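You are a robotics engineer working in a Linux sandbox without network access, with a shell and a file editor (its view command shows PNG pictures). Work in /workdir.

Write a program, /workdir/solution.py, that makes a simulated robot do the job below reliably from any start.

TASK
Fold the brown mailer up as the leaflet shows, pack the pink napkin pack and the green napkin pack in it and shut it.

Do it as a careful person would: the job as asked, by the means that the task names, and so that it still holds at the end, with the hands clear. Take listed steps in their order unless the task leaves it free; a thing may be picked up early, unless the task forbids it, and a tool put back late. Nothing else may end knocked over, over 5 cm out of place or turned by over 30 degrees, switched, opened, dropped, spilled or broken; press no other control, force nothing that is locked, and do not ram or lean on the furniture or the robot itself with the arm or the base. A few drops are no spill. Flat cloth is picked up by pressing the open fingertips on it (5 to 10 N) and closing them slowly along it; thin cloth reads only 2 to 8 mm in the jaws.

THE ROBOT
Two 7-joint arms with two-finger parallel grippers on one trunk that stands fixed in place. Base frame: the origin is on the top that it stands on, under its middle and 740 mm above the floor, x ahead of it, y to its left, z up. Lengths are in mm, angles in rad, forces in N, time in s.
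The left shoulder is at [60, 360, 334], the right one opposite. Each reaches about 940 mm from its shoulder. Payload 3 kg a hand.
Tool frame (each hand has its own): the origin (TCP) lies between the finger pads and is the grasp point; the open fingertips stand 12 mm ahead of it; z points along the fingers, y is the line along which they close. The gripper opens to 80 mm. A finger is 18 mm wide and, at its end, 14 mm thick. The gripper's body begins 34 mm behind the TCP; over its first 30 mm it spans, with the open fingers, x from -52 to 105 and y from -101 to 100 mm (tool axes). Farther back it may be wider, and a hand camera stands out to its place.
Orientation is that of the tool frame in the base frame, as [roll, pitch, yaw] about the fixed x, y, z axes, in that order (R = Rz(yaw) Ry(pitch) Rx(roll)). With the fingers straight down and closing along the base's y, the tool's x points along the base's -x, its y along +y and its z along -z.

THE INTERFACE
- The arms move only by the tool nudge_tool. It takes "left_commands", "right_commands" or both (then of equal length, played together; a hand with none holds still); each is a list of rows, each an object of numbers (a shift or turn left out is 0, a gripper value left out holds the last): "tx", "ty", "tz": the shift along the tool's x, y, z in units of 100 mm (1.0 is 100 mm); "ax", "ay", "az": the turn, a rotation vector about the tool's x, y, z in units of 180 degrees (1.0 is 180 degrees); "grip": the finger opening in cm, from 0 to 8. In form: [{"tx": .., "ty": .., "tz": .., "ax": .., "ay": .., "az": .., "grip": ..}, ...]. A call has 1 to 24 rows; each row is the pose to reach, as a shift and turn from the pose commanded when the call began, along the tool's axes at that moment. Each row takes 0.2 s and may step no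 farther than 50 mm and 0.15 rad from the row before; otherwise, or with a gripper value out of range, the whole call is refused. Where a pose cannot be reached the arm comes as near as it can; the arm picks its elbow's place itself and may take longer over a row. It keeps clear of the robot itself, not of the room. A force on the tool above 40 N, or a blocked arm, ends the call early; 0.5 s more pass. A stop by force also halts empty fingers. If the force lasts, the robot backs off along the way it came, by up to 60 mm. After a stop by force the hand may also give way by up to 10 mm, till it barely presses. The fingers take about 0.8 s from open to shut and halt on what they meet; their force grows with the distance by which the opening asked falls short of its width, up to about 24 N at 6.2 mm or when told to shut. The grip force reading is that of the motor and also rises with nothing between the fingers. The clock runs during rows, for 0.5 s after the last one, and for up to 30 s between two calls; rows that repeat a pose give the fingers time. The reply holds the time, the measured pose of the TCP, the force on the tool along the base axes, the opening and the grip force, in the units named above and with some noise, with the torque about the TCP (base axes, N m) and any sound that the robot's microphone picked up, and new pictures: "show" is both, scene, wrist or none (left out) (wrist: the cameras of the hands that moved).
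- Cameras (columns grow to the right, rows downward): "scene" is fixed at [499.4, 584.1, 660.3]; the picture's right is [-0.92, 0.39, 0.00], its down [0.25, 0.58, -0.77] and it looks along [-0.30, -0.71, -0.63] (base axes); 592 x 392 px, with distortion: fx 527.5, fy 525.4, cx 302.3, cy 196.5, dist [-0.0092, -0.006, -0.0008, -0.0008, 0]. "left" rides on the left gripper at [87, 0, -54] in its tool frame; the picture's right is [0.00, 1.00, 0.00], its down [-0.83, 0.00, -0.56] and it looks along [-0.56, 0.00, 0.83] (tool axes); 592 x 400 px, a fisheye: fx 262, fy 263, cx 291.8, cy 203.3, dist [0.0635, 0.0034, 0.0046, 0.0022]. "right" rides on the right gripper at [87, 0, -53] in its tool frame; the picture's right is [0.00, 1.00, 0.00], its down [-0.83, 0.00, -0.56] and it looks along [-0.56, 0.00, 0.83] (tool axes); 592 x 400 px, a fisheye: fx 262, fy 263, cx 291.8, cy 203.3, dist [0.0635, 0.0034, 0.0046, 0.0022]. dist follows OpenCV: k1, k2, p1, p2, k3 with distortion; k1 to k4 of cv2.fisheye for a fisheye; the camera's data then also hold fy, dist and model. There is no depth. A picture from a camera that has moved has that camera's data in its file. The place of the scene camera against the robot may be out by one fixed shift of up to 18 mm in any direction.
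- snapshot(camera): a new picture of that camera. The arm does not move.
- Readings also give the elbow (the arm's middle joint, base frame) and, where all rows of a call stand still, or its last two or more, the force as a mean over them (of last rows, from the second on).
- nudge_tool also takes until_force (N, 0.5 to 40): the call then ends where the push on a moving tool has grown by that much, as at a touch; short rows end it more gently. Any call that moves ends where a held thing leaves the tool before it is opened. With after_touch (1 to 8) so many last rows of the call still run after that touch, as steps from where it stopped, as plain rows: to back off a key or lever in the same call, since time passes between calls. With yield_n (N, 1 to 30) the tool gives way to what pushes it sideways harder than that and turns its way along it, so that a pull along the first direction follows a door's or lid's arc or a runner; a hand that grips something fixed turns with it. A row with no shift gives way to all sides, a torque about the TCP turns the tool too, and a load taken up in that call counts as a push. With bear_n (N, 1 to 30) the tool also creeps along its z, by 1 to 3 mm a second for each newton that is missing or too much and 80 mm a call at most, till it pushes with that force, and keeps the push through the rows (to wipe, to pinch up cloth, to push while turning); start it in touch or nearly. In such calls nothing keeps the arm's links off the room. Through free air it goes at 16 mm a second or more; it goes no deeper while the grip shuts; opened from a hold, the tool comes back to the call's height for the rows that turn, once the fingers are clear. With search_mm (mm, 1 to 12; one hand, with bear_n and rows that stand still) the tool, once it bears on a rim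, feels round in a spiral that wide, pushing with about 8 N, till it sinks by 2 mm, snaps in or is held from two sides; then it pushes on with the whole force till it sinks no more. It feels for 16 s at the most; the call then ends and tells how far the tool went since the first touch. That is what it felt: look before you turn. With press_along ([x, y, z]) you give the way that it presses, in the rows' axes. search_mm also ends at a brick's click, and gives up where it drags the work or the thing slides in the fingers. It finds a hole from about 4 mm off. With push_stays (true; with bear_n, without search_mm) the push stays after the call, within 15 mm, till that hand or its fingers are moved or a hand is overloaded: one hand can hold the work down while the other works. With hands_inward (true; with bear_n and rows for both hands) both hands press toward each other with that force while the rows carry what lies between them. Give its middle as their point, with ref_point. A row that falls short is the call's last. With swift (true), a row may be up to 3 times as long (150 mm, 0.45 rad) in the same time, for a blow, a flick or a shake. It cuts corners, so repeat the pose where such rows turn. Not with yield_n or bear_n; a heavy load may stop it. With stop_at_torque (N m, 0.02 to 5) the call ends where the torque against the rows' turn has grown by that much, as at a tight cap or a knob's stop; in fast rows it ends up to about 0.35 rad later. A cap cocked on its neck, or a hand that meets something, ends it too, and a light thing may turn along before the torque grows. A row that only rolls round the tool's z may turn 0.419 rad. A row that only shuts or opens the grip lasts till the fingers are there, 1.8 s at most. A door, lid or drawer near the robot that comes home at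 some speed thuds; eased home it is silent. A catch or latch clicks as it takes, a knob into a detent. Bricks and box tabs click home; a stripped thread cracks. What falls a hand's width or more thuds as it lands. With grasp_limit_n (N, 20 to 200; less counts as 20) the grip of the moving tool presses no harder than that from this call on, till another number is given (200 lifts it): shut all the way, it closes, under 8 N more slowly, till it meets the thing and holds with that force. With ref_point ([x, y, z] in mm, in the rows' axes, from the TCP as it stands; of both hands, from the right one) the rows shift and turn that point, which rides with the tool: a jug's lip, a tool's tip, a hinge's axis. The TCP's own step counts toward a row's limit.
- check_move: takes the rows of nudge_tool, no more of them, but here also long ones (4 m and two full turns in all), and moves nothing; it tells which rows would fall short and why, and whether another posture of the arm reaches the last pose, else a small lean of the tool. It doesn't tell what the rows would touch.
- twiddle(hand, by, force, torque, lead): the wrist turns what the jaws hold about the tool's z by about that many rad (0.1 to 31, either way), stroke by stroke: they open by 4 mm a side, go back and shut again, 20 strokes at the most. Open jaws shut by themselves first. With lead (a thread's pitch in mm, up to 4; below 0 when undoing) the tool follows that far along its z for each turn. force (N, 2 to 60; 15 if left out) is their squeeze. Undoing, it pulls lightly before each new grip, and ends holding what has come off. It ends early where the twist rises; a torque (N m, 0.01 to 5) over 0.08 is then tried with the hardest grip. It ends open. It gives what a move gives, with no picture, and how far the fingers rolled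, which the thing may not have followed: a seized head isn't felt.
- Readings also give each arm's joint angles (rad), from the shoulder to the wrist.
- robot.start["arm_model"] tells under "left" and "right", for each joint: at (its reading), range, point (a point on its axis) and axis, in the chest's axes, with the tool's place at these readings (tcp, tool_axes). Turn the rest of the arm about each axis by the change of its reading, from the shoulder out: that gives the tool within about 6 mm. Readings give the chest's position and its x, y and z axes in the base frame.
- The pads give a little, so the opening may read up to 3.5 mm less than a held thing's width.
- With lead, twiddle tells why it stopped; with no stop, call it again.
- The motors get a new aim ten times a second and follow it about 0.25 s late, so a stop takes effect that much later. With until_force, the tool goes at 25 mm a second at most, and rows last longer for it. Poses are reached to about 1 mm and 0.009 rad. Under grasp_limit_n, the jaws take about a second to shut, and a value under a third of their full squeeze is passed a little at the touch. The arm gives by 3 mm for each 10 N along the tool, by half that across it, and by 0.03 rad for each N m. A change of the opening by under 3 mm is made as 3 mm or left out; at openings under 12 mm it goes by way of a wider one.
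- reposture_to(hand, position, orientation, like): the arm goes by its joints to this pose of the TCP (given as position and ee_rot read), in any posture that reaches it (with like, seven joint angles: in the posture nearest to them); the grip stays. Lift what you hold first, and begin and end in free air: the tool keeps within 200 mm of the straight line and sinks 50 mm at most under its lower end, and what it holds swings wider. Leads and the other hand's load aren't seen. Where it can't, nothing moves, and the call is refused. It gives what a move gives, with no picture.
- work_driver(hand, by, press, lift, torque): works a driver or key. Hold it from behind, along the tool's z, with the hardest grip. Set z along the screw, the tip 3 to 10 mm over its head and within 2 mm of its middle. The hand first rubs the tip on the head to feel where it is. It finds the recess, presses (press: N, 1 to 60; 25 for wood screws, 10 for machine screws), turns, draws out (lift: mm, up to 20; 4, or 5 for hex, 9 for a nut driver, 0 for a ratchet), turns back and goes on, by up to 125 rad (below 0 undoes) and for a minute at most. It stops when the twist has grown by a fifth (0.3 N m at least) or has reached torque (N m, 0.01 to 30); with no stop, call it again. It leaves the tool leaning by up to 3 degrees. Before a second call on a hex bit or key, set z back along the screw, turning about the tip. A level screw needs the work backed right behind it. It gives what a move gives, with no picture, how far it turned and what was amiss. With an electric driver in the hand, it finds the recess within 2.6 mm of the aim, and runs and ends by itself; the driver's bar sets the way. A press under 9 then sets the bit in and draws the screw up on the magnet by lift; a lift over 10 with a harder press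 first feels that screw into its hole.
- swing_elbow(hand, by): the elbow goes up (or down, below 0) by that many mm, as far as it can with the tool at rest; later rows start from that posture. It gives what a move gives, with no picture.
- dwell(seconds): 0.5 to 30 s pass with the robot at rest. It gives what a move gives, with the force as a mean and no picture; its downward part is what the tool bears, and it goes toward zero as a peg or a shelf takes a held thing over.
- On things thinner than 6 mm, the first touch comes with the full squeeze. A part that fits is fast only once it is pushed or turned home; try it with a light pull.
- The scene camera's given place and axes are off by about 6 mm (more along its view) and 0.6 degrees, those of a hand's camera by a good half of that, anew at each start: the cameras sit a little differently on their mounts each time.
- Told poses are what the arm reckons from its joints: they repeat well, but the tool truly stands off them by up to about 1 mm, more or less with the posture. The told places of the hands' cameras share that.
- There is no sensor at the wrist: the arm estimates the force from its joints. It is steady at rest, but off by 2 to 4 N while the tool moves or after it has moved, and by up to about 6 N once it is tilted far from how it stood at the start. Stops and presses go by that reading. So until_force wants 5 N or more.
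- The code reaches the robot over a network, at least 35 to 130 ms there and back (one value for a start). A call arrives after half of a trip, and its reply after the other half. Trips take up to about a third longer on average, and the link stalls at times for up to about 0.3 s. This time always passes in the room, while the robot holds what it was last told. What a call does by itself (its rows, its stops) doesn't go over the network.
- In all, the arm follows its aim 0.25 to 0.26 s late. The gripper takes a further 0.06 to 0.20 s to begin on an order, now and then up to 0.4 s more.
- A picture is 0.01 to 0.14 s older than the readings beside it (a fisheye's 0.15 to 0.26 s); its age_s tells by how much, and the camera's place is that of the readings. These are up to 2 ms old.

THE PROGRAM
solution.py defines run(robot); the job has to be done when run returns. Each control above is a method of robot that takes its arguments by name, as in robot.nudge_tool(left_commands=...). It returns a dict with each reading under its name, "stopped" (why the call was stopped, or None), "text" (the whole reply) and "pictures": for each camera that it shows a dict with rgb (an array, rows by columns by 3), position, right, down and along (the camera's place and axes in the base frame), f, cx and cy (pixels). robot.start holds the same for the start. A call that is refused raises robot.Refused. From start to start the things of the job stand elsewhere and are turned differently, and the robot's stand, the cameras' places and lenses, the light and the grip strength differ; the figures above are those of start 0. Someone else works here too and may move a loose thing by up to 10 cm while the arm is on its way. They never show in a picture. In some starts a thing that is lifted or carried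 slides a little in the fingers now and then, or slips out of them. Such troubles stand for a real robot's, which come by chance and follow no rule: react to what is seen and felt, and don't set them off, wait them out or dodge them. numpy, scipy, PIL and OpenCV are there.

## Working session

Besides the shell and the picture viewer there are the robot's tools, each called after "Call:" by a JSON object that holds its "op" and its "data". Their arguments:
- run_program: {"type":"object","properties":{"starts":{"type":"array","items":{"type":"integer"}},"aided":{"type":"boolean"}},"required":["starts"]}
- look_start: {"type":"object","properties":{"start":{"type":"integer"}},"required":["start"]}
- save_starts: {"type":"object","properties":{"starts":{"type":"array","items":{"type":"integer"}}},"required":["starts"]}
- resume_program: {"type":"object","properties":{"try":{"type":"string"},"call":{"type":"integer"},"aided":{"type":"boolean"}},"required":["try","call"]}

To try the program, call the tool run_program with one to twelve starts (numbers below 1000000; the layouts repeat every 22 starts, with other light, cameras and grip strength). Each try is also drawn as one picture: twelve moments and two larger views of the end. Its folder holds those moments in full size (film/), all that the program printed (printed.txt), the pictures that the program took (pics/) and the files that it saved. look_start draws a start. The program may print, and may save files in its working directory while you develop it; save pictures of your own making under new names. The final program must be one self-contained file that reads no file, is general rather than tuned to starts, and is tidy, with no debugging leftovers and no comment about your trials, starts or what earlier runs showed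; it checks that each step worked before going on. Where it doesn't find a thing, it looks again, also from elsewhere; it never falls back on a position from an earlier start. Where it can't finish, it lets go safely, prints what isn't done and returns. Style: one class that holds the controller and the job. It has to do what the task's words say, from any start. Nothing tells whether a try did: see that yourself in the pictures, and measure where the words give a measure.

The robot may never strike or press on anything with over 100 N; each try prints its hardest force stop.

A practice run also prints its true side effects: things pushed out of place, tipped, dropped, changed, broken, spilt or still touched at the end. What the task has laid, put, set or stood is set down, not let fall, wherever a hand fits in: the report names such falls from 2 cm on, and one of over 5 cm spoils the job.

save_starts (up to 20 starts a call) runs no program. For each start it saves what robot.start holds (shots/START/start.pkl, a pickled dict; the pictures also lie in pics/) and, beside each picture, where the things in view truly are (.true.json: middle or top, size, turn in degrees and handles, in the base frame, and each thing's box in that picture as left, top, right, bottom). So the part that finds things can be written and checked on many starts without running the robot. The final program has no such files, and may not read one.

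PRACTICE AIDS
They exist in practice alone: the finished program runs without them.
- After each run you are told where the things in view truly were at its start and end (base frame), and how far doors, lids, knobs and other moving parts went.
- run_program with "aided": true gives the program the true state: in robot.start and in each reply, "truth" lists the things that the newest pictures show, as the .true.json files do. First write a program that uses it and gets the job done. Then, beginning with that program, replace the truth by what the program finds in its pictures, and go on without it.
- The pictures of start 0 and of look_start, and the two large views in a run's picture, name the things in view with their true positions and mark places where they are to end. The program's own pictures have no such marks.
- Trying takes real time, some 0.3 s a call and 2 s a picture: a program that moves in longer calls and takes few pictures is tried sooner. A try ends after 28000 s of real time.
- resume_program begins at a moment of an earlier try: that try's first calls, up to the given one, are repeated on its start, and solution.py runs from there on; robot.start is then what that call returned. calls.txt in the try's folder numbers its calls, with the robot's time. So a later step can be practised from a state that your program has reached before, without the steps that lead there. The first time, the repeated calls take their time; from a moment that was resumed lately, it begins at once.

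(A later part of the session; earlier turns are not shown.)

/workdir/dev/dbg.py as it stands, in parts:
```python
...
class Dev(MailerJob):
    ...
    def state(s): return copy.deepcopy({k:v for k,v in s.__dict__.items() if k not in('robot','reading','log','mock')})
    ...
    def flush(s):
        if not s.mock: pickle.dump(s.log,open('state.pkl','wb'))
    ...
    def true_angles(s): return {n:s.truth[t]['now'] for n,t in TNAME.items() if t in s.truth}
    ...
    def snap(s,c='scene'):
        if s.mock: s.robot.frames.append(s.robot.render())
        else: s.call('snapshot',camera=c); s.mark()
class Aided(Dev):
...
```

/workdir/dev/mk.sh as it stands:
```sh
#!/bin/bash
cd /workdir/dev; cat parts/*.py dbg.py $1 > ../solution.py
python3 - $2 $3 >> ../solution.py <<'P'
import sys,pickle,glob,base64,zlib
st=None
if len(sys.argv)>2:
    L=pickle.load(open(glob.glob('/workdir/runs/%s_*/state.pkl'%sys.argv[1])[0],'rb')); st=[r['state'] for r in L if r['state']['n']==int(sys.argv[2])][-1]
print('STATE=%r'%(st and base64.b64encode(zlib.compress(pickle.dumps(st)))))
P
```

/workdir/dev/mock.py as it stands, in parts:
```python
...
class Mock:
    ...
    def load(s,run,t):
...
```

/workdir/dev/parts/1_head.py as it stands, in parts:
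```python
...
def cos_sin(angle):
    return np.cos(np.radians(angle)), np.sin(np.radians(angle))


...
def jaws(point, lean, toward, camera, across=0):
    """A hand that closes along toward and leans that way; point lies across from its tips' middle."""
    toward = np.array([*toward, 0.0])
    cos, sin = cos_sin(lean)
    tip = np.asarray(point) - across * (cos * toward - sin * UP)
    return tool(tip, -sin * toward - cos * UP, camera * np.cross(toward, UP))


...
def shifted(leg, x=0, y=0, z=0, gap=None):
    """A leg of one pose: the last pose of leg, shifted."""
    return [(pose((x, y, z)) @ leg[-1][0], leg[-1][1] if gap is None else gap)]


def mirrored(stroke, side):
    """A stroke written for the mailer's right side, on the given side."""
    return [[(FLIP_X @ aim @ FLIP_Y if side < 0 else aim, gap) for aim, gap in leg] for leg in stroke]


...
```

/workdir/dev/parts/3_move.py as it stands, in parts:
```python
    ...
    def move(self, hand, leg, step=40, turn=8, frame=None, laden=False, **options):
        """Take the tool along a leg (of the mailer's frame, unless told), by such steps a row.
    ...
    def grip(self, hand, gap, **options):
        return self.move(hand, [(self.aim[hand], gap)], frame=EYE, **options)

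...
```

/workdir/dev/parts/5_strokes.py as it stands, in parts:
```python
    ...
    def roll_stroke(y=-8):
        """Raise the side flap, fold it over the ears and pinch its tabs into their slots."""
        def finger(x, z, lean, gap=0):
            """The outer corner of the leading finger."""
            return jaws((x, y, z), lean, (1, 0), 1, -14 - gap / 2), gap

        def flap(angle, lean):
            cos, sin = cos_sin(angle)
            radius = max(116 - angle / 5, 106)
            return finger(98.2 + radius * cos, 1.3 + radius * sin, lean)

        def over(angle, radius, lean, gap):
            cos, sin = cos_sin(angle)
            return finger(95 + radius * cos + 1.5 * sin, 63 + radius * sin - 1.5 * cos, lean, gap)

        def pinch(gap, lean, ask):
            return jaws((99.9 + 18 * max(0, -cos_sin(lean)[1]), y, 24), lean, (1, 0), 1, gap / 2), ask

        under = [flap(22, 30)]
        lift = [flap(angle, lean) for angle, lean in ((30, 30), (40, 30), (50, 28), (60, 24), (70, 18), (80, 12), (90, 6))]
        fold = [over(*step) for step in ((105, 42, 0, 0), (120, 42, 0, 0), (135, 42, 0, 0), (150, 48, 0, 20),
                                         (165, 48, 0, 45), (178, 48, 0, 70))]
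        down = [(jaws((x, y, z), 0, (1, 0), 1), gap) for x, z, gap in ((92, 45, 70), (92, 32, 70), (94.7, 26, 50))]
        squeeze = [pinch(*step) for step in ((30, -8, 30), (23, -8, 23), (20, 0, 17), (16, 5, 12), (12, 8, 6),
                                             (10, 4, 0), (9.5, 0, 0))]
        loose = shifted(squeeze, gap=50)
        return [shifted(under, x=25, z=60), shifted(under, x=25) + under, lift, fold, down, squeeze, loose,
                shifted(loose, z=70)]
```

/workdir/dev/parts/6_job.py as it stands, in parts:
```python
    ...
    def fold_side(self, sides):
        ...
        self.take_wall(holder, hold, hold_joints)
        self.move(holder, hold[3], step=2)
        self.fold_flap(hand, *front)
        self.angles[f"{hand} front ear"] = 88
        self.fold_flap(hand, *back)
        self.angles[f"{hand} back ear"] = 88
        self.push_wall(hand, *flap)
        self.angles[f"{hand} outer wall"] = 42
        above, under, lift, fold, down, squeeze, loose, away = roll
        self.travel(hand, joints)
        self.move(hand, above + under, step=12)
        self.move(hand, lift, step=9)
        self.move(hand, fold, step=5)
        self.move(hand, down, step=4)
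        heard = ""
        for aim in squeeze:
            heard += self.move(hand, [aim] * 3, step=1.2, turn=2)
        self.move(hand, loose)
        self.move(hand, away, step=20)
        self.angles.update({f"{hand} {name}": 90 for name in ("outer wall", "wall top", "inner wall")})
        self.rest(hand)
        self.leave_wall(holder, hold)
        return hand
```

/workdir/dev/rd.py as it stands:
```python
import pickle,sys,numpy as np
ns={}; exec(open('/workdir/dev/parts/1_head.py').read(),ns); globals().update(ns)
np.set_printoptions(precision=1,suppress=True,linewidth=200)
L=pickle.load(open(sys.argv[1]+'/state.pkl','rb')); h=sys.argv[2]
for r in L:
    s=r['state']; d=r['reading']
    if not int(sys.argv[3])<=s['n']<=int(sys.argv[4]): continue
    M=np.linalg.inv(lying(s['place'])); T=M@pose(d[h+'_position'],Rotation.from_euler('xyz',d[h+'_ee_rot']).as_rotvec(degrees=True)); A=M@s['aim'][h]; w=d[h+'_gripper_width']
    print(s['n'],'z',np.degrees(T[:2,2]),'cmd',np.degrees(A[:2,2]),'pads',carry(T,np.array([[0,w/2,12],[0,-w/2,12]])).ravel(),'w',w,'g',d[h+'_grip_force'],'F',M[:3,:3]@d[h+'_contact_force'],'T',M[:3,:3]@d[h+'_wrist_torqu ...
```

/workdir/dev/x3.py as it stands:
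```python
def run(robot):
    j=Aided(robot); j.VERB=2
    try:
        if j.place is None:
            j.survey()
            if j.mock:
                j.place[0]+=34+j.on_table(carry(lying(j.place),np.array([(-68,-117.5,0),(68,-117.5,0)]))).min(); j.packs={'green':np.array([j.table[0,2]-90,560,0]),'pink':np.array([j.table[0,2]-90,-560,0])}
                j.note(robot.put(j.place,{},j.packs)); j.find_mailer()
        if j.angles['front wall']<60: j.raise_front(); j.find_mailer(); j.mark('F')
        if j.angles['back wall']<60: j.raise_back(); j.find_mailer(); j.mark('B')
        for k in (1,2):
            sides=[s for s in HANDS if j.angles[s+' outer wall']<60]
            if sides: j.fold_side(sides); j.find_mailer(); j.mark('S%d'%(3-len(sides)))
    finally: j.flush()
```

```bash
cd /workdir; for r in 022 023; do d=$(ls -d runs/${r}_*); echo "== $d"; tail -16 $d/printed.txt | cut -c1-190; done; cat dev/e13.py dev/e14.py dev/e15.py
```

```text
== runs/022_start18
cmd from /workdir/runs/021_start18/log.pkl
g30 l-8 w30.2 f2 t265 M [0. 0. 2.] 84.0 0 fw=90 lfe=-1 rbe=1 rfe=90 riw=58 rlw=1 row=89 rwt=98 | l [87.5 -8.4 22.4] F [ 0.3 -0.7 -0.2]
g23 l-8 w24.4 f8 t268 M [0. 0. 2.] 84.0 0 fw=90 lfe=-1 rbe=1 rfe=90 riw=72 rlw=1 row=89 rwt=91 | l [90.3 -8.8 23.1] F [0.4 1.  5.7]
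STOP stopped in row 4 (left hand): the held thing left the tool; the commanded pose is now the measured one
g20 l0 w16.9 f1 t271 M [-1.1  0.9  2. ] 84.0 0 fw=90 lfe=-1 rbe=1 rfe=90 riw=93 rlw=1 row=89 rwt=77 | l [91.1 -8.1 24.5] F [-0.9 -1.1 -1. ]
g16 l5 w12.5 f2 t274 M [0. 0. 2.] 84.0 0 fw=90 lfe=-1 rbe=1 rfe=90 riw=104 rlw=1 row=90 rwt=70 | l [93.3 -8.2 24.9] F [2.  0.1 0.6]
g12 l8 w10.9 f23 t277 M [0. 0. 2.] 84.0 0 fw=90 lfe=-1 rbe=1 rfe=90 riw=111 rlw=1 row=90 rwt=69 | l [93.8 -8.2 25.2] F [-3.  -1.   1.5]
g10 l4 w9.6 f23 t279 M [0. 0. 2.] 84.0 0 fw=90 lfe=-1 rbe=1 rfe=90 riw=105 rlw=1 row=90 rwt=75 | l [94.6 -8.6 24.8] F [-1.9 -0.5  1.4]
g9 l0 w9.4 f23 t281 M [0. 0. 2.] 84.0 0 fw=90 lfe=-1 rbe=1 rfe=90 riw=100 rlw=1 row=90 rwt=80 | l [95.5 -8.5 24.5] F [-2.2 -2.1  0.3]
g9 l-4 w9.6 f23 t283 M [0. 0. 2.] 84.0 0 fw=90 lfe=-1 rbe=1 rfe=90 riw=100 rlw=1 row=90 rwt=80 | l [95.8 -8.4 24.5] F [-3.5 -2.5  0.9]
g9 l0 w9.4 f23 t286 M [0. 0. 2.] 84.0 0 fw=90 lfe=-1 rbe=1 rfe=90 riw=100 rlw=1 row=90 rwt=80 | l [95.6 -8.6 24.4] F [-0.6 -0.4  1.6]
open t290 M [0. 0. 2.] 84.0 0 fw=90 lfe=-1 rbe=1 rfe=90 riw=99 rlw=1 row=90 rwt=80 | l [95.8 -7.9 24.3] F [-0.1 -0.1  0.1]
open t291 M [0. 0. 2.] 84.0 0 fw=90 lfe=-1 rbe=1 rfe=90 riw=99 rlw=1 row=90 rwt=80 | l [95.7 -7.9 24.3] F [ 0.  -0.1  0.1]
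open t292 M [0. 0. 2.] 84.0 0 fw=90 lfe=-1 rbe=1 rfe=90 riw=99 rlw=1 row=90 rwt=80 | l [95.7 -7.9 24.4] F [0.  0.  0.2]
end t294 M [0. 0. 2.] 84.0 0 fw=90 lfe=-1 rbe=1 rfe=90 riw=99 row=90 rwt=80 | l [ 95.9  -7.7 113.5] F [-0.4 -0.7 -0.8]
== runs/023_start18
v 50 270 0 0 0 | right hand would fall short: row 1, 2, 3 (row 1: the arm would meet the robot's body; short by 31.0 mm and 0.175 rad; another posture of the arm reaches the last pose)
v 50 270 0 -90 0 | every row is in reach
v 50 270 0 90 0 | every row is in reach
l 50 230 15 180 0 | every row is in reach
l 50 200 15 180 0 | every row is in reach
l 50 200 30 180 0 | every row is in reach
l 50 170 30 180 0 | every row is in reach
l 50 150 40 180 0 | every row is in reach
l 50 400 -30 180 0 | every row is in reach
l 50 370 -30 180 0 | every row is in reach
l 50 440 -45 180 0 | right hand would fall short: row 3 (row 3: joint 5 at its end (1 is at the shoulder); short by 10.0 mm and 0.0 rad; no clear posture reaches the last pose from here; it 
s 50 270 0 180 30 | every row is in reach
s 50 270 0 180 -30 | every row is in reach
far -80 205 25 180 0 | every row is in reach
other 75 720 0 180 0 | right hand would fall short: row 2, 3 (row 2: the arm would meet the robot's body; short by 28.0 mm and 0.0 rad; no clear posture reaches the last pose from here; it d
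other 78 700 0 0 0 | right hand would fall short: row 1, 2, 3 (row 1: the arm would meet the robot's body; short by 60.0 mm and 0.192 rad; no clear posture reaches the last pose from here)
def run(robot):
    b=Bot(robot); b.setM(); P=b.P
    L,R='left','right'; FX=(0,-1,0); Y=-8
    def pin(g,l,z=24,ask=None):
        l=np.radians(l); zz=np.array([-np.sin(l),0,-np.cos(l)]); n=np.array([-np.cos(l),0,np.sin(l)])
        return P(np.array([99.9+18*max(0,-np.sin(l)),Y,z])+g/2*n,zz,FX,g if ask is None else ask)
    for g,l,ask in ((30,-8,None),(23,-8,None),(20,0,17),(16,5,12),(12,8,6),(10,4,0),(9.5,0,0),(9.5,-4,0),(9.5,0,0)):
        b.to(L,pin(g,l,ask=ask),step=1,turn=.035); b.wait(.5); b.rep('g%d l%d w%.1f f%.0f'%(g,l,b.last['left_gripper_width'],b.last['left_grip_force']),L)
    b.wait(3)
    for g in (14,20,50): b.grip(L,g); b.rep('open',L)
    b.up(L,90); b.look(); b.look('left'); b.rep('end',L)
def run(robot):
    b=Bot(robot); h='right'
    S=np.array([60,-360,0.])
    def chk(tag,az,d,lean,xrel,z=3,side=0):
        a=np.radians(az); e=np.array([np.cos(a),np.sin(a),0]); t=np.array([-e[1],e[0],0]); l=np.radians(lean)
        zz=-np.sin(l)*e+np.sin(np.radians(side))*t-[0,0,np.cos(l)]; R=frame(zz,Rz(xrel)@e); tip=S+d*e+[0,0,z]
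        r=robot.check_move(right_commands=b.rows(h,[(S+420*e+[0,0,150],R),(tip-12*R[:,2]+[0,0,100],R),(tip-12*R[:,2],R)]))
        print(tag,az,d,lean,xrel,side,'|',r['text'][:330].replace('\n',' / '))
    for d in (300,270,250,230): chk('v',50,d,0,180)
    chk('v',50,270,0,0); chk('v',50,270,0,-90); chk('v',50,270,0,90)
    for d,l in ((230,15),(200,15),(200,30),(170,30),(150,40),(400,-30),(370,-30),(440,-45)): chk('l',50,d,l,180)
    chk('s',50,270,0,180,side=30); chk('s',50,270,0,180,side=-30)
    chk('far',-80,205,25,180); chk('other',75,720,0,180); chk('other',78,700,0,0)
def run(robot):
    b=Bot(robot); b.setM(); P=b.P
    L,R='left','right'; RX=(0,-1,0); X=28
    b.to(L,P([X,25,200],x=(0,1,0),z=(0,-.1,-1),g=80),turn=.14); b.bear(L,(X,25),x=(0,1,0),z=(0,-.1,-1),n=25,top=4.4)
    def fin(y,z,lean=0,x=X):
        l=np.radians(lean); zz=np.array([0,np.sin(l),-np.cos(l)]); n=np.array([0,np.cos(l),np.sin(l)])
        return P(np.array([x,y,z])-8.75*n,zz,RX,0)
    def arc(t,r,lean=0,x=X,z0=1.0):
        t=np.radians(t); return fin(-59-r*np.cos(t),z0+r*np.sin(t),lean,x)
    b.to(R,P([X,-190,200],x=RX,g=0),turn=.14); b.to(R,fin(-124,8),step=30); b.to(R,fin(-122,1),step=1.5); b.rep('down',R)
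    for r in (58,55.5,53.5): b.to(R,arc(0,r),step=1); b.rep('r%g'%r,R)
    for T in ((4,8),(12,16,20),(26,32,38,45)):
        b.path(R,[arc(t,53.5) for t in T],step=8); b.rep('lift%d'%T[-1],R)
    b.wait(1); b.path(R,[arc(42,64),arc(20,72,30,x=-40)],step=12,show='wrist'); b.rep('released',R)
```

```bash
cd /workdir/dev; cat > x5.py <<'E'
def run(robot):
    j=Aided(robot); j.VERB=2; h='left'; y=-8
    def go(gap,lean,ask,z,**k):
        a=mirrored([[(jaws((99.9+18*max(0,-cos_sin(lean)[1]),y,z),lean,(1,0),1,gap/2),ask)]],-1)[0]
        print('>',gap,lean,ask,z,end=' '); j.move(h,a*2,step=1.2,turn=2,**k); A=j.true_angles(); print('      ',[A['left '+n] for n in ('outer wall','wall top','inner wall')],j.reading[h+'_grip_force'])
    try:
        go(12,0,12,24)
        for z in (21,19,17.5,16,14.5): go(12,0,12,z)
        go(9.5,0,0,14.5); go(12,0,12,14.5); go(16,0,16,14.5); go(16,0,16,24); go(30,0,30,24)
    finally: j.flush()
E
./mk.sh x5.py 034 110
```

```text
(no output)
```

Call:
{"op": "resume_program", "data": {"try": "034_start18", "call": 110, "aided": true}}

```text
start 18: the program ran to its end; ended at 331 s after 11 calls; force stops 0; side effects: mailer front is still touched; mailer left inner is still touched; picture: runs/035_start18/film.png
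truly, at the start (base frame, mm): brown mailer middle [273.0, -32.0, 2.0], turned 86.0 degrees; pink napkin pack middle [264.0, -484.0, 8.0], turned -18.0 degrees; brown mailer inside top [269.0, -32.0, 3.0], turned 86.0 degrees; green napkin pack middle [283.0, 312.0, 8.0], turned -13.0 degrees; brown mailer right front ear middle [369.0, 82.0, 2.0], turned to -0.0 degrees (shut 90.0, open 0.0); brown mailer front wall middle [361.0, -38.0, 2.0], turned to 0.0 degrees (shut 90.0, open 0.0); brown mailer left front ear middle [352.0, -159.0, 2.0], turned to -0.0 degrees (shut 90.0, open 0.0); brown mailer right wall top middle [285.0, 128.0, 2.0], turned to 0.0 degrees (shut 90.0, open 0.0); brown mailer right inner wall middle [287.0, 161.0, 2.0], turned to 0.0 degrees (shut 90.0, open 0.0); brown mailer right outer wall middle [282.0, 96.0, 2.0], turned to -0.0 degrees (shut 90.0, open 0.0); brown mailer left inner wall middle [260.0, -225.0, 2.0], turned to 0.0 degrees (shut 90.0, open 0.0); brown mailer left wall top middle [262.0, -193.0, 2.0], turned to 0.0 degrees (shut 90.0, open 0.0); brown mailer left outer wall middle [264.0, -160.0, 2.0], turned to -0.0 degrees (shut 90.0, open 0.0)
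truly, at the end (base frame, mm): brown mailer middle [364.0, -1.0, 2.0], turned -135.0 degrees; pink napkin pack middle [264.0, -484.0, 8.0], turned -18.0 degrees; brown mailer inside top [367.0, -4.0, 3.0], turned -135.0 degrees; green napkin pack middle [284.0, 313.0, 8.0], turned -11.0 degrees; brown mailer left inner wall middle [422.0, 56.0, 38.0], turned to 95.1 degrees (shut 90.0, open 0.0); brown mailer left outer wall middle [435.0, 69.0, 31.0], turned to 88.3 degrees (shut 90.0, open 0.0); brown mailer left front ear middle [409.0, 90.0, 30.0], turned to 89.4 degrees (shut 90.0, open 0.0); brown mailer left wall top middle [433.0, 68.0, 62.0], turned to 59.2 degrees (shut 90.0, open 0.0); brown mailer left back ear middle [458.0, 40.0, 33.0], turned to 89.2 degrees (shut 90.0, open 0.0); brown mailer right front ear middle [236.0, -43.0, 30.0], turned to -4.3 degrees (shut 90.0, open 0.0); brown mailer front wall middle [323.0, 41.0, 31.0], turned to 89.8 degrees (shut 90.0, open 0.0); brown mailer right outer wall middle [274.0, -91.0, 2.0], turned to 0.3 degrees (shut 90.0, open 0.0); brown mailer back wall middle [409.0, -46.0, 31.0], turned to 82.4 degrees (shut 90.0, open 0.0); brown mailer right wall top middle [251.0, -115.0, 2.0], turned to -0.5 degrees (shut 90.0, open 0.0); brown mailer left lid wing middle [489.0, 28.0, 119.0], turned to 0.4 degrees (shut 90.0, open 0.0); brown mailer right back ear middle [323.0, -131.0, 29.0], turned to -1.0 degrees (shut 90.0, open 0.0)
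truly, parts that move: brown mailer right front ear turns from 90 (shut) to 0 (open) degrees: -0 at the start, -4.4 to -0 on the way, -4.3 at the end; brown mailer front wall turns from 90 (shut) to 0 (open) degrees: 0 at the start, 0 to 90 on the way, 89.8 at the end; brown mailer left front ear turns from 90 (shut) to 0 (open) degrees: -0 at the start, -4.4 to 152.1 on the way, 89.4 at the end; brown mailer right wall top turns from 90 (shut) to 0 (open) degrees: 0 at the start, -0.5 to 0 on the way, -0.5 at the end; brown mailer right inner wall turns from 90 (shut) to 0 (open) degrees: 0 at the start, 0 to 0.6 on the way, 0.6 at the end; brown mailer right outer wall turns from 90 (shut) to 0 (open) degrees: -0 at the start, -0 to 0.3 on the way, 0.3 at the end; brown mailer left inner wall turns from 90 (shut) to 0 (open) degrees: 0 at the start, 0 to 117 on the way, 95.1 at the end; brown mailer left wall top turns from 90 (shut) to 0 (open) degrees: 0 at the start, 0 to 77.3 on the way, 59.2 at the end
state at 110 [1, 2]
> 12 0 12 24 111 go M+1+1+0 lwt=65 liw=113 |l F1,-1,2 w12.5
       [90.0, 65.3, 112.6] 1.2
> 12 0 12 21 112 go M+1-0+0  |l F1,-1,2 w12.5
       [89.9, 65.7, 111.6] 1.1
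> 12 0 12 19 113 go M+1-0+0  |l F1,0,1 w12.2
       [90.0, 65.8, 112.4] 0.5
> 12 0 12 17.5 114 go M+1+1+0  |l F1,0,2 w12.2
       [90.0, 65.9, 112.2] 0.3
> 12 0 12 16 115 go M+1+1+0 lwt=67 |l F1,-2,5 w12.2 e3
       [90.0, 66.9, 111.2] 0.0
> 12 0 12 14.5 116 go M+1+1+0 liw=110 |l F3,-1,7 w12.2 e4
       [89.9, 67.9, 110.3] 0.2
> 9.5 0 0 14.5 117 go M+1+1+0 lwt=69 |l F6,-0,8 w9.1 e4
       [90.0, 69.2, 110.8] 22.9
> 12 0 12 14.5 118 go M+1+1+0 liw=109 |l F1,-1,7 w12.7 e4
       [89.8, 69.5, 108.6] 1.4
> 16 0 16 14.5 119 go M+1-0+0  |l F-2,2,6 w15.6 e4
       [89.9, 69.6, 108.5] 0.1
> 16 0 16 24 120 go M+1+1+0 lwt=65 liw=107 |l F1,1,-1 w16.1
       [89.4, 64.9, 106.6] 1.0
> 30 0 30 24 121 go M+1-0+0 low=88 lwt=59 liw=95 |l F-0,-0,-1 w30.2
       [88.3, 59.2, 95.1] 0.5
```

```bash
cd /workdir/dev; python3 - <<'E'
s=open('x5.py').read()
a=s.index("        go(12,0,12,24)"); b=s.index("    finally")
s=s[:a]+"""        for z in (13,11.5,10,8.5): go(9.5,0,0,z)
        j.snap('left'); j.snap('right')
        go(12,0,12,8.5); go(16,0,16,8.5); go(16,0,16,24); go(50,0,50,24)
"""+s[b:]
open('x5.py','w').write(s)
E
./mk.sh x5.py 035 117
```

```text
(no output)
```

Call:
{"op": "resume_program", "data": {"try": "035_start18", "call": 117, "aided": true}}

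```text
start 18: the program ran to its end; ended at 339 s after 10 calls; force stops 0; side effects: mailer front is still touched; picture: runs/036_start18/film.png
truly, at the start (base frame, mm): brown mailer middle [273.0, -32.0, 2.0], turned 86.0 degrees; pink napkin pack middle [264.0, -484.0, 8.0], turned -18.0 degrees; brown mailer inside top [269.0, -32.0, 3.0], turned 86.0 degrees; green napkin pack middle [283.0, 312.0, 8.0], turned -13.0 degrees; brown mailer right front ear middle [369.0, 82.0, 2.0], turned to -0.0 degrees (shut 90.0, open 0.0); brown mailer front wall middle [361.0, -38.0, 2.0], turned to 0.0 degrees (shut 90.0, open 0.0); brown mailer left front ear middle [352.0, -159.0, 2.0], turned to -0.0 degrees (shut 90.0, open 0.0); brown mailer right wall top middle [285.0, 128.0, 2.0], turned to 0.0 degrees (shut 90.0, open 0.0); brown mailer right inner wall middle [287.0, 161.0, 2.0], turned to 0.0 degrees (shut 90.0, open 0.0); brown mailer right outer wall middle [282.0, 96.0, 2.0], turned to -0.0 degrees (shut 90.0, open 0.0); brown mailer left inner wall middle [260.0, -225.0, 2.0], turned to 0.0 degrees (shut 90.0, open 0.0); brown mailer left wall top middle [262.0, -193.0, 2.0], turned to 0.0 degrees (shut 90.0, open 0.0); brown mailer left outer wall middle [264.0, -160.0, 2.0], turned to -0.0 degrees (shut 90.0, open 0.0)
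truly, at the end (base frame, mm): brown mailer middle [364.0, -1.0, 2.0], turned -135.0 degrees; pink napkin pack middle [264.0, -484.0, 8.0], turned -18.0 degrees; brown mailer inside top [367.0, -4.0, 3.0], turned -135.0 degrees; green napkin pack middle [284.0, 313.0, 8.0], turned -11.0 degrees; brown mailer left inner wall middle [429.0, 64.0, 32.0], turned to 91.6 degrees (shut 90.0, open 0.0); brown mailer left outer wall middle [434.0, 69.0, 31.0], turned to 89.5 degrees (shut 90.0, open 0.0); brown mailer left front ear middle [408.0, 90.0, 30.0], turned to 89.5 degrees (shut 90.0, open 0.0); brown mailer left wall top middle [432.0, 66.0, 61.0], turned to 87.7 degrees (shut 90.0, open 0.0); brown mailer left back ear middle [456.0, 42.0, 31.0], turned to 89.5 degrees (shut 90.0, open 0.0); brown mailer right front ear middle [236.0, -43.0, 30.0], turned to -4.3 degrees (shut 90.0, open 0.0); brown mailer front wall middle [323.0, 41.0, 31.0], turned to 89.9 degrees (shut 90.0, open 0.0); brown mailer right outer wall middle [274.0, -91.0, 2.0], turned to 0.3 degrees (shut 90.0, open 0.0); brown mailer back wall middle [407.0, -44.0, 31.0], turned to 87.9 degrees (shut 90.0, open 0.0); brown mailer left lid wing middle [481.0, 36.0, 119.0], turned to 0.4 degrees (shut 90.0, open 0.0); brown mailer right wall top middle [251.0, -115.0, 2.0], turned to -0.5 degrees (shut 90.0, open 0.0); brown mailer right back ear middle [321.0, -129.0, 30.0], turned to -0.9 degrees (shut 90.0, open 0.0)
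truly, parts that move: brown mailer right front ear turns from 90 (shut) to 0 (open) degrees: -0 at the start, -4.3 to -0 on the way, -4.3 at the end; brown mailer front wall turns from 90 (shut) to 0 (open) degrees: 0 at the start, 0 to 89.9 on the way, 89.9 at the end; brown mailer left front ear turns from 90 (shut) to 0 (open) degrees: -0 at the start, -0 to 89.7 on the way, 89.5 at the end; brown mailer right wall top turns from 90 (shut) to 0 (open) degrees: 0 at the start, -0.5 to 0 on the way, -0.5 at the end; brown mailer right inner wall turns from 90 (shut) to 0 (open) degrees: 0 at the start, 0 to 0 on the way, 0 at the end; brown mailer right outer wall turns from 90 (shut) to 0 (open) degrees: -0 at the start, -0 to 0.3 on the way, 0.3 at the end; brown mailer left inner wall turns from 90 (shut) to 0 (open) degrees: 0 at the start, 0 to 114.4 on the way, 91.6 at the end; brown mailer left wall top turns from 90 (shut) to 0 (open) degrees: 0 at the start, 0 to 88.8 on the way, 87.7 at the end
state at 117 [4, 2]
> 9.5 0 0 13 118 go M+1+1+0 lwt=69 |l F6,-2,13 w9.1 e5
       [90.0, 69.2, 110.8] 22.7
> 9.5 0 0 11.5 119 go M+1+1+0  |l F6,-3,16 w9.1 e7
       [90.0, 69.3, 110.8] 22.9
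> 9.5 0 0 10 120 go M+1+1+0  |l F6,-5,21 w9.1 e8
       [90.0, 69.4, 110.6] 23.4
> 9.5 0 0 8.5 121 go M+1+1+0  |l F6,-6,24 w9.1 e10
       [90.0, 69.7, 110.4] 23.1
> 12 0 12 8.5 124 go M+1+1+0 lwt=80 liw=99 |l F2,-6,22 w12.2 e9
   heard click, click
       [90.0, 80.2, 99.0] 0.0
> 16 0 16 8.5 125 go M+1+1+0 bw=88 lwt=89 liw=92 |l F-1,-4,18 w16.1 e8
       [90.0, 88.8, 91.7] 0.2
> 16 0 16 24 126 go M+1-0+0  |l F-1,1,1 w16.1 e2
       [89.5, 87.7, 91.6] 0.1
> 50 0 50 24 127 go M+1-0+0  |l F1,0,2 w50.2
       [89.5, 87.7, 91.6] 0.0
```

```bash
cd /workdir/dev; python3 - <<'E'
s=open('parts/5_strokes.py').read()
a=s.index("        squeeze = [pinch(*step)")
s=s[:a]+'''        squeeze = [pinch(*step) for step in ((30, -8, 30), (23, -8, 23), (20, 0, 17), (16, 5, 12), (12, 8, 12), (12, 0, 12))]
        press = shifted(squeeze, z=-15)
        loose = shifted(squeeze, gap=16) + shifted(squeeze, gap=44)
        return [shifted(under, x=25, z=60), shifted(under, x=25) + under, lift, fold, down, squeeze, press, loose,
                shifted(loose, z=70)]
'''
open('parts/5_strokes.py','w').write(s)
s=open('parts/6_job.py').read()
s=s.replace("down, squeeze, loose, away = roll","down, squeeze, press, loose, away = roll")
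s=s.replace('''        heard = ""
        for aim in squeeze:
            heard += self.move(hand, [aim] * 3, step=1.2, turn=2)
        self.move(hand, loose)
''','''        heard = self.move(hand, squeeze, step=1.2, turn=2) + self.move(hand, press, step=1.5)
        for gap in (0, 12, 16):
            heard += self.grip(hand, gap)
        self.move(hand, loose, step=5)
''')
open('parts/6_job.py','w').write(s)
E
./mk.sh x3.py 033 71
```

```text
(no output)
```

Call:
{"op": "resume_program", "data": {"try": "033_start18", "call": 71, "aided": true}}

```text
start 18: the program crashed; ended at 318 s after 37 calls; force stops 0; side effects: mailer front is still touched; mailer left roll is still touched; picture: runs/037_start18/film.png
truly, at the start (base frame, mm): brown mailer middle [273.0, -32.0, 2.0], turned 86.0 degrees; pink napkin pack middle [264.0, -484.0, 8.0], turned -18.0 degrees; brown mailer inside top [269.0, -32.0, 3.0], turned 86.0 degrees; green napkin pack middle [283.0, 312.0, 8.0], turned -13.0 degrees; brown mailer right front ear middle [369.0, 82.0, 2.0], turned to -0.0 degrees (shut 90.0, open 0.0); brown mailer front wall middle [361.0, -38.0, 2.0], turned to 0.0 degrees (shut 90.0, open 0.0); brown mailer left front ear middle [352.0, -159.0, 2.0], turned to -0.0 degrees (shut 90.0, open 0.0); brown mailer right wall top middle [285.0, 128.0, 2.0], turned to 0.0 degrees (shut 90.0, open 0.0); brown mailer right inner wall middle [287.0, 161.0, 2.0], turned to 0.0 degrees (shut 90.0, open 0.0); brown mailer right outer wall middle [282.0, 96.0, 2.0], turned to -0.0 degrees (shut 90.0, open 0.0); brown mailer left inner wall middle [260.0, -225.0, 2.0], turned to 0.0 degrees (shut 90.0, open 0.0); brown mailer left wall top middle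 [262.0, -193.0, 2.0], turned to 0.0 degrees (shut 90.0, open 0.0); brown mailer left outer wall middle [264.0, -160.0, 2.0], turned to -0.0 degrees (shut 90.0, open 0.0)
truly, at the end (base frame, mm): brown mailer middle [364.0, -1.0, 2.0], turned -135.0 degrees; pink napkin pack middle [264.0, -484.0, 8.0], turned -18.0 degrees; brown mailer inside top [367.0, -4.0, 3.0], turned -135.0 degrees; green napkin pack middle [284.0, 313.0, 8.0], turned -11.0 degrees; brown mailer left outer wall middle [434.0, 68.0, 31.0], turned to 89.9 degrees (shut 90.0, open 0.0); brown mailer left inner wall middle [429.0, 64.0, 34.0], turned to 108.8 degrees (shut 90.0, open 0.0); brown mailer left front ear middle [408.0, 89.0, 30.0], turned to 89.6 degrees (shut 90.0, open 0.0); brown mailer left wall top middle [432.0, 66.0, 62.0], turned to 70.1 degrees (shut 90.0, open 0.0); brown mailer left back ear middle [457.0, 40.0, 33.0], turned to 89.5 degrees (shut 90.0, open 0.0); brown mailer right front ear middle [236.0, -43.0, 30.0], turned to -4.3 degrees (shut 90.0, open 0.0); brown mailer front wall middle [323.0, 41.0, 31.0], turned to 89.8 degrees (shut 90.0, open 0.0); brown mailer right outer wall middle [274.0, -91.0, 2.0], turned to 0.3 degrees (shut 90.0, open 0.0); brown mailer right wall top middle [250.0, -115.0, 2.0], turned to -0.5 degrees (shut 90.0, open 0.0); brown mailer left lid wing middle [488.0, 29.0, 119.0], turned to 0.4 degrees (shut 90.0, open 0.0); brown mailer back wall middle [409.0, -45.0, 31.0], turned to 83.0 degrees (shut 90.0, open 0.0); brown mailer right back ear middle [323.0, -131.0, 29.0], turned to -1.0 degrees (shut 90.0, open 0.0)
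truly, parts that move: brown mailer right front ear turns from 90 (shut) to 0 (open) degrees: -0 at the start, -4.4 to -0 on the way, -4.3 at the end; brown mailer front wall turns from 90 (shut) to 0 (open) degrees: 0 at the start, 0 to 90.1 on the way, 89.8 at the end; brown mailer left front ear turns from 90 (shut) to 0 (open) degrees: -0 at the start, -4.4 to 153 on the way, 89.6 at the end; brown mailer right wall top turns from 90 (shut) to 0 (open) degrees: 0 at the start, -0.5 to 0 on the way, -0.5 at the end; brown mailer right inner wall turns from 90 (shut) to 0 (open) degrees: 0 at the start, 0 to 0.6 on the way, 0.6 at the end; brown mailer right outer wall turns from 90 (shut) to 0 (open) degrees: -0 at the start, -0 to 0.3 on the way, 0.3 at the end; brown mailer left inner wall turns from 90 (shut) to 0 (open) degrees: 0 at the start, 0 to 112.4 on the way, 108.8 at the end; brown mailer left wall top turns from 90 (shut) to 0 (open) degrees: 0 at the start, 0 to 75.7 on the way, 70.1 at the end
state at 71 [1, 0]
prepared left [ 365.    0. -135.] swivels [-0.7, 0.3, 0.7, 0.0, 0.3] gap 33
   posture right off 0.10 False
   posture right off 0.10 True
76 take_wall M+0+0+0  |r F0,-0,-0 w55.9
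77 hold M+1+1+0 fw=90 |r F1,-1,1 w2.9
78 grip M+1+1+0  |r F1,-1,1 w2.9
79 fold_side M+0+0+0  |r F2,1,11 w2.9 e4
81 fold_flap M+0+0+0  |l F-0,-0,1 w0.0
82 fold M+1+1-1 lfe=153 |l F-2,1,0 w0.0
84 away M+1+1+0 lfe=88 |l F-2,-0,-0 w0.0
87 fold_flap M+0+0+0 lbe=4 |l F-2,0,-1 w79.8
89 fold M+0+0+0 bw=81 lbe=149 |l F-2,1,0 w79.8
91 away M+0+0+0 lbe=86 |l F-0,-1,-1 w80.1
93 push_wall M+0+0+0 bw=78 |l F-1,-1,-2 w54.1
95 push M+1+1+0 low=65 lwt=7 liw=6 |l F-2,0,-1 w54.1
97 away M+0+0+0 low=34 lwt=1 liw=1 |l F0,0,-2 w54.1
99 fold_side M+0+0+0  |l F1,-1,-3 w0.0
100 lift M+0+0+0 lbe=89 low=87 lwt=4 liw=4 |l F-0,0,-0 w0.0
101 fold M+1+1+0 lbe=93 low=82 lwt=76 liw=19 |l F1,-0,4 w69.7
102 down M+0+0+0 bw=81 lbe=89 low=88 lwt=64 liw=86 |l F2,2,2 w49.9
105 squeeze M+1-1+0 bw=82 low=90 liw=112 |l F1,-0,0 w11.2
106 press M+1+1+0 lwt=70 liw=109 |l F1,-7,25 w10.9 e9
107 grip M+1+1+0  |l F1,-7,25 w9.9 e9
108 grip M+1-0+0  |l F-0,-2,2 w12.2
Traceback (most recent call last):
  File "solution.py", line 927, in run
    if sides: j.fold_side(sides); j.find_mailer(); j.mark('S%d'%(3-len(sides)))
              ~~~~~~~~~~~^^^^^^^
  File "solution.py", line 834, in fold_side
    heard += self.grip(hand, gap)
             ~~~~~~~~~^^^^^^^^^^^
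  File "solution.py", line 475, in grip
    return self.move(hand, [(self.aim[hand], gap)], frame=EYE, **options)
           ~~~~~~~~~^^^^^^^^^^^^^^^^^^^^^^^^^^^^^^^^^^^^^^^^^^^^^^^^^^^^^
  File "solution.py", line 887, in move
    try: r=super().move(hand,leg,*a,**k)
           ~~~~~~~~~~~~^^^^^^^^^^^^^^^^^
  File "solution.py", line 465, in move
    raise Setback(f"the {hand} hand fell short of its aim")
<run_path>.Setback: the left hand fell short of its aim
```

```bash
cd /workdir/dev; python3 rd.py ../runs/037_start18 left 105 108; python3 - <<'E'
import pickle
L=pickle.load(open('/workdir/runs/037_start18/state.pkl','rb'))
for r in L[-3:]: print(r['state']['n'],{k:v for k,v in r['reading'].items() if k not in('truth',) and not k.startswith(('right','chest'))})
E
tail -5 ../runs/037_start18/calls.txt
```

```text
105 z [ 0.  -0.2] cmd [0. 0.] pads [-99.1  -8.1  24.2 -87.9  -8.1  24.2] w 11.2 g 0.5 F [ 1.  -0.4  0.4] T [-0.   0.   0.1]
106 z [0.  0.5] cmd [0. 0.] pads [-98.9  -6.9  18.3 -88.   -7.   18.3] w 10.9 g 0.6 F [ 1.1 -6.6 24.7] T [ 0.3 -0.   0.1]
107 z [-0.2  0.5] cmd [0. 0.] pads [-98.7  -6.9  18.3 -88.8  -6.9  18.3] w 9.9 g 23.1 F [ 0.6 -6.9 25. ] T [ 0.2 -0.1  0.1]
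108 z [-0.1  0.5] cmd [-0.1  0.5] pads [-99.9  -6.9  18.5 -87.7  -7.   18.5] w 12.2 g 0.1 F [-0.2 -1.6  1.5] T [ 0.2 -0.   0.1]
106 {'stopped': None, 'time_s': 314.3, 'left_position': [426.1, 71.1, 30.3], 'left_ee_rot': [-3.141, 0.009, 2.353], 'left_contact_force': [-5.4, 3.9, 24.7], 'left_wrist_torque': [-0.26, -0.21, 0.05], 'left_gripper_width': 10.9, 'left_grip_force': 0.6, 'left_joint angles': [0.445, 0.429, 0.171, 2.471, -0.286, 0.248, 0.091], 'left_elbow': [239.0, 258.9, 588.1], 'taken': '', 'left_mean force': [1.08, 1.26, -0.69], "left joints allow a turn about the tool's z of": [4.363, -2.967], 'stopped in row 15 (left hand)': 'the held thing left the tool; the commanded pose is now the measured one', 'stopped in row 23 (left hand)': 'the held thing left the tool; the commanded pose is now the measured one'}
107 {'stopped': None, 'time_s': 315.4, 'left_position': [426.3, 71.2, 30.3], 'left_ee_rot': [3.138, 0.009, 2.353], 'left_contact_force': [-5.3, 4.5, 25.0], 'left_wrist_torque': [-0.22, -0.08, 0.07], 'left_gripper_width': 9.9, 'left_grip_force': 23.1, 'left_joint angles': [0.45, 0.429, 0.166, 2.471, -0.29, 0.248, 0.094], 'left_elbow': [238.9, 258.0, 588.0], 'taken': '', 'left_mean force': [-5.68, 4.5, 24.95], "left joints allow a turn about the tool's z of": [4.363, -2.967], 'stopped in row 15 (left hand)': 'the held thing left the tool; the commanded pose is now the measured one', 'stopped in row 23 (left hand)': 'the held thing left the tool; the commanded pose is now the measured one'}
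108 {'stopped': None, 'time_s': 317.9, 'left_position': [426.3, 71.3, 30.5], 'left_ee_rot': [3.14, 0.009, 2.353], 'left_contact_force': [-1.0, 1.3, 1.5], 'left_wrist_torque': [-0.16, -0.1, 0.09], 'left_gripper_width': 12.2, 'left_grip_force': 0.1, 'left_joint angles': [0.447, 0.428, 0.169, 2.471, -0.29, 0.25, 0.093], 'left_elbow': [239.0, 259.0, 587.9], 'taken': '', 'left_mean force': [-0.79, 1.24, 1.33], "left joints allow a turn about the tool's z of": [4.363, -2.967], 'stopped in row 15 (left hand)': 'the held thing left the tool; the commanded pose is now the measured one', 'stopped in row 23 (left hand)': 'the held thing left the tool; the commanded pose is now the measured one'}
104 310.4 s nudge_tool
105 311.7 s nudge_tool
106 314.3 s nudge_tool
107 315.4 s nudge_tool
108 317.9 s nudge_tool
```

```bash
cd /workdir/dev; python3 - <<'E'
s=open('parts/5_strokes.py').read()
a=s.index("        def pinch(gap, lean, ask)")
b=s.index("        under = [flap(22")
s=s[:a]+'''        def pinch(gap, lean, z, ask=None):
            """The outer pad lies on the outer wall; below z = 18 the palm presses on the wall top."""
            point = (99.9 + 18 * max(0, -cos_sin(lean)[1]), y, z)
            return jaws(point, lean, (1, 0), 1, gap / 2), gap if ask is None else ask

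'''+s[b:]
a=s.index("        squeeze = [pinch(*step)")
s=s[:a]+'''        squeeze = [pinch(gap, lean, 24) for gap, lean in ((30, -8), (23, -8), (18, 0), (14, 5), (12, 8), (12, 0))]
        lock = ([pinch(12, 0, 15.5)] + [pinch(9.5, 0, 15.5, 0)] * 6 + [pinch(9.5, 0, 9, 0)] + [pinch(12, 0, 9)] * 6
                + [pinch(16, 0, 9)] * 4)
        loose = [pinch(16, 0, 22)] + shifted(squeeze, gap=44)
        return [shifted(under, x=25, z=60), shifted(under, x=25) + under, lift, fold, down, squeeze, lock, loose,
                shifted(loose, z=70)]
'''
open('parts/5_strokes.py','w').write(s)
s=open('parts/6_job.py').read()
s=s.replace("down, squeeze, press, loose, away = roll","down, squeeze, lock, loose, away = roll")
s=s.replace('''        heard = self.move(hand, squeeze, step=1.2, turn=2) + self.move(hand, press, step=1.5)
        for gap in (0, 12, 16):
            heard += self.grip(hand, gap)
''','''        heard = self.move(hand, squeeze, step=1.2, turn=2)
        for _ in range(3):
            heard += self.move(hand, lock, step=1.6)
            if heard.count("click") >= 2:
                break
''')
open('parts/6_job.py','w').write(s)
E
./mk.sh x3.py 033 71
```

```text
(no output)
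```

Call:
{"op": "resume_program", "data": {"try": "033_start18", "call": 71, "aided": true}}

```text
start 18: the program ran to its end; ended at 482 s after 95 calls; force stops 0; side effects: none; picture: runs/038_start18/film.png
truly, at the start (base frame, mm): brown mailer middle [273.0, -32.0, 2.0], turned 86.0 degrees; pink napkin pack middle [264.0, -484.0, 8.0], turned -18.0 degrees; brown mailer inside top [269.0, -32.0, 3.0], turned 86.0 degrees; green napkin pack middle [283.0, 312.0, 8.0], turned -13.0 degrees; brown mailer right front ear middle [369.0, 82.0, 2.0], turned to -0.0 degrees (shut 90.0, open 0.0); brown mailer front wall middle [361.0, -38.0, 2.0], turned to 0.0 degrees (shut 90.0, open 0.0); brown mailer left front ear middle [352.0, -159.0, 2.0], turned to -0.0 degrees (shut 90.0, open 0.0); brown mailer right wall top middle [285.0, 128.0, 2.0], turned to 0.0 degrees (shut 90.0, open 0.0); brown mailer right inner wall middle [287.0, 161.0, 2.0], turned to 0.0 degrees (shut 90.0, open 0.0); brown mailer right outer wall middle [282.0, 96.0, 2.0], turned to -0.0 degrees (shut 90.0, open 0.0); brown mailer left inner wall middle [260.0, -225.0, 2.0], turned to 0.0 degrees (shut 90.0, open 0.0); brown mailer left wall top middle [262.0, -193.0, 2.0], turned to 0.0 degrees (shut 90.0, open 0.0); brown mailer left outer wall middle [264.0, -160.0, 2.0], turned to -0.0 degrees (shut 90.0, open 0.0)
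truly, at the end (base frame, mm): brown mailer middle [363.0, 2.0, 2.0], turned -45.0 degrees; pink napkin pack middle [264.0, -484.0, 8.0], turned -18.0 degrees; brown mailer inside top [366.0, 5.0, 3.0], turned -45.0 degrees; green napkin pack middle [284.0, 313.0, 8.0], turned -11.0 degrees; brown mailer left wall top middle [296.0, 70.0, 61.0], turned to 86.5 degrees (shut 90.0, open 0.0); brown mailer left front ear middle [272.0, 46.0, 30.0], turned to 89.5 degrees (shut 90.0, open 0.0); brown mailer left inner wall middle [298.0, 67.0, 32.0], turned to 92.8 degrees (shut 90.0, open 0.0); brown mailer left outer wall middle [293.0, 72.0, 31.0], turned to 89.5 degrees (shut 90.0, open 0.0); brown mailer front wall middle [321.0, -40.0, 31.0], turned to 89.6 degrees (shut 90.0, open 0.0); brown mailer left lid wing middle [325.0, 118.0, 119.0], turned to 0.4 degrees (shut 90.0, open 0.0); brown mailer left back ear middle [319.0, 93.0, 30.0], turned to 89.5 degrees (shut 90.0, open 0.0); brown mailer lid middle [402.0, 41.0, 118.0], turned to 5.9 degrees (shut 90.0, open 0.0); brown mailer back wall middle [405.0, 44.0, 31.0], turned to 88.9 degrees (shut 90.0, open 0.0); brown mailer tuck flap middle [397.0, 36.0, 201.0], turned to 1.1 degrees (shut 90.0, open 0.0); brown mailer right wall top middle [430.0, -65.0, 60.0], turned to 91.3 degrees (shut 90.0, open 0.0); brown mailer right inner wall middle [427.0, -62.0, 31.0], turned to 88.1 degrees (shut 90.0, open 0.0)
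truly, parts that move: brown mailer right front ear turns from 90 (shut) to 0 (open) degrees: -0 at the start, -4.4 to 151.3 on the way, 89.5 at the end; brown mailer front wall turns from 90 (shut) to 0 (open) degrees: 0 at the start, 0 to 90 on the way, 89.6 at the end; brown mailer left front ear turns from 90 (shut) to 0 (open) degrees: -0 at the start, -4.4 to 152.5 on the way, 89.5 at the end; brown mailer right wall top turns from 90 (shut) to 0 (open) degrees: 0 at the start, -0.5 to 92.4 on the way, 91.3 at the end; brown mailer right inner wall turns from 90 (shut) to 0 (open) degrees: 0 at the start, 0 to 102.3 on the way, 88.1 at the end; brown mailer right outer wall turns from 90 (shut) to 0 (open) degrees: -0 at the start, -0 to 90.4 on the way, 89.5 at the end; brown mailer left inner wall turns from 90 (shut) to 0 (open) degrees: 0 at the start, 0 to 113.2 on the way, 92.8 at the end; brown mailer left wall top turns from 90 (shut) to 0 (open) degrees: 0 at the start, 0 to 88.2 on the way, 86.5 at the end
+1+0  |l F-1,0,0 w0.0
81 fold M+1+1-1 lfe=152 |l F-1,0,-1 w0.0
83 away M+1+1+0 lfe=88 |l F-0,-1,0 w0.0
86 fold_flap M+1+1+0 lbe=4 |l F-1,-1,0 w79.8
88 fold M+1+1+0 bw=81 lbe=148 |l F0,-2,0 w79.8
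90 away M+1+1+0 lbe=85 |l F-0,-1,-1 w80.1
92 push_wall M+1+1+0 bw=78 |l F-1,-0,-1 w54.1
94 push M+1+1+0 low=64 lwt=7 liw=6 |l F-2,-1,-1 w54.1
96 away M+1+1+0 low=34 lwt=1 liw=1 |l F-0,0,-2 w54.1
98 fold_side M+1+1+0  |l F-0,-1,1 w0.0
99 lift M+1+1+0 lbe=89 low=87 lwt=5 liw=4 |l F-2,1,-1 w0.0
100 fold M+1+1+0 lbe=91 low=82 lwt=76 liw=20 |l F-0,0,3 w70.2
101 down M+1+1+0 bw=80 lfe=89 lbe=89 low=88 lwt=64 liw=86 |l F-1,-2,2 w50.2
105 squeeze M+0+0+0 bw=82 low=90 liw=113 |l F1,1,0 w11.7
107 lock M+1+1+0 lwt=70 liw=108 |l F-3,-7,23 w15.6 e10
109 lock M+1+1+0 bw=88 lwt=88 liw=92 |l F-2,-4,17 w16.1 e8
   heard click, click
110 loose M+0+0+0  |l F-1,-0,1 w44.2
111 away M+1+1+0  |l F1,-0,-0 w44.2
113 leave_wall M+0+0+0  |r F0,-1,-1 w56.2 e4
114 leave_wall M+0+0+0  |r F0,0,-2 w56.2 e4
== S1: call 115 t333 cpu14
haul left [ 365.    0. -135.] [365.   0. -90.] [365.   0. -45.]
119 take_wall M+0+0+0  |l F-1,-1,0 w56.2
120 hold M+0+0+0  |l F-2,1,0 w2.9
121 grip M+0+0+0  |l F-2,1,0 w2.9
123 haul M+0+0+90  |l F-1,1,-1 w2.9
124 leave_wall M+0+0+0  |l F1,0,-1 w55.9
125 leave_wall M+0+0+0  |l F-0,-0,1 w55.9
prepared right [365.   0. -45.] swivels [0.0, 0.3, 0.7, 0.0, 1.1] gap 20
129 take_wall M-3+0+0  |l F-1,0,-0 w55.9
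130 hold M-2+1+0  |l F-1,1,-1 w2.9
131 grip M-2+1+0  |l F-1,1,-1 w2.9
132 fold_side M-2+1+0  |l F-3,1,10 w2.9 e4
134 fold_flap M-2+1+0  |r F-2,-0,0 w0.0
135 fold M-2+1+0 rfe=151 |r F0,2,-1 w0.0
137 away M-2+1+0 rfe=87 |r F-0,1,-2 w0.0
140 fold_flap M-2+1+0  |r F-0,-1,2 w79.6
142 fold M-5+4+2 rbe=139 rw=-3 |r F1,-2,1 w79.3
144 away M-2+1+0 lwt=87 rbe=80 rw=-2 |r F-0,-1,-2 w79.6
146 push_wall M-3+0+0  |r F0,-1,-1 w53.6
148 push M-4+1+0 rbe=87 row=63 rwt=7 riw=6 |r F2,-0,0 w53.8
150 away M-4+1+0 row=33 rwt=1 riw=1 |r F-1,-1,0 w53.6
153 fold_side M-3+0+0 ld=5 rbe=82 |r F1,1,0 w0.0
154 lift M-4+1+0 rfe=89 rbe=89 row=85 rwt=5 riw=4 |r F2,-1,0 w0.0
155 fold M-4+1+0 row=81 rwt=85 riw=10 |r F-3,0,2 w70.2
156 down M-2+1+0 row=89 rwt=92 riw=58 |r F-3,-1,1 w50.4
158 squeeze M-1+0+0 rwt=72 riw=102 |r F-4,-2,-1 w13.5 e2
160 lock M-2+1+0 row=90 rwt=92 riw=88 |r F1,-3,21 w16.4 e7
   heard click, click
161 loose M-2+1+0  |r F-0,0,-1 w44.2
162 away M-2+1+0  |r F1,-0,-1 w44.2
164 leave_wall M-3+0+0  |l F-0,1,-1 w55.9 e2
165 leave_wall M-3+0+0  |l F-0,1,-1 w55.9
== S2: call 166 t482 cpu25
```

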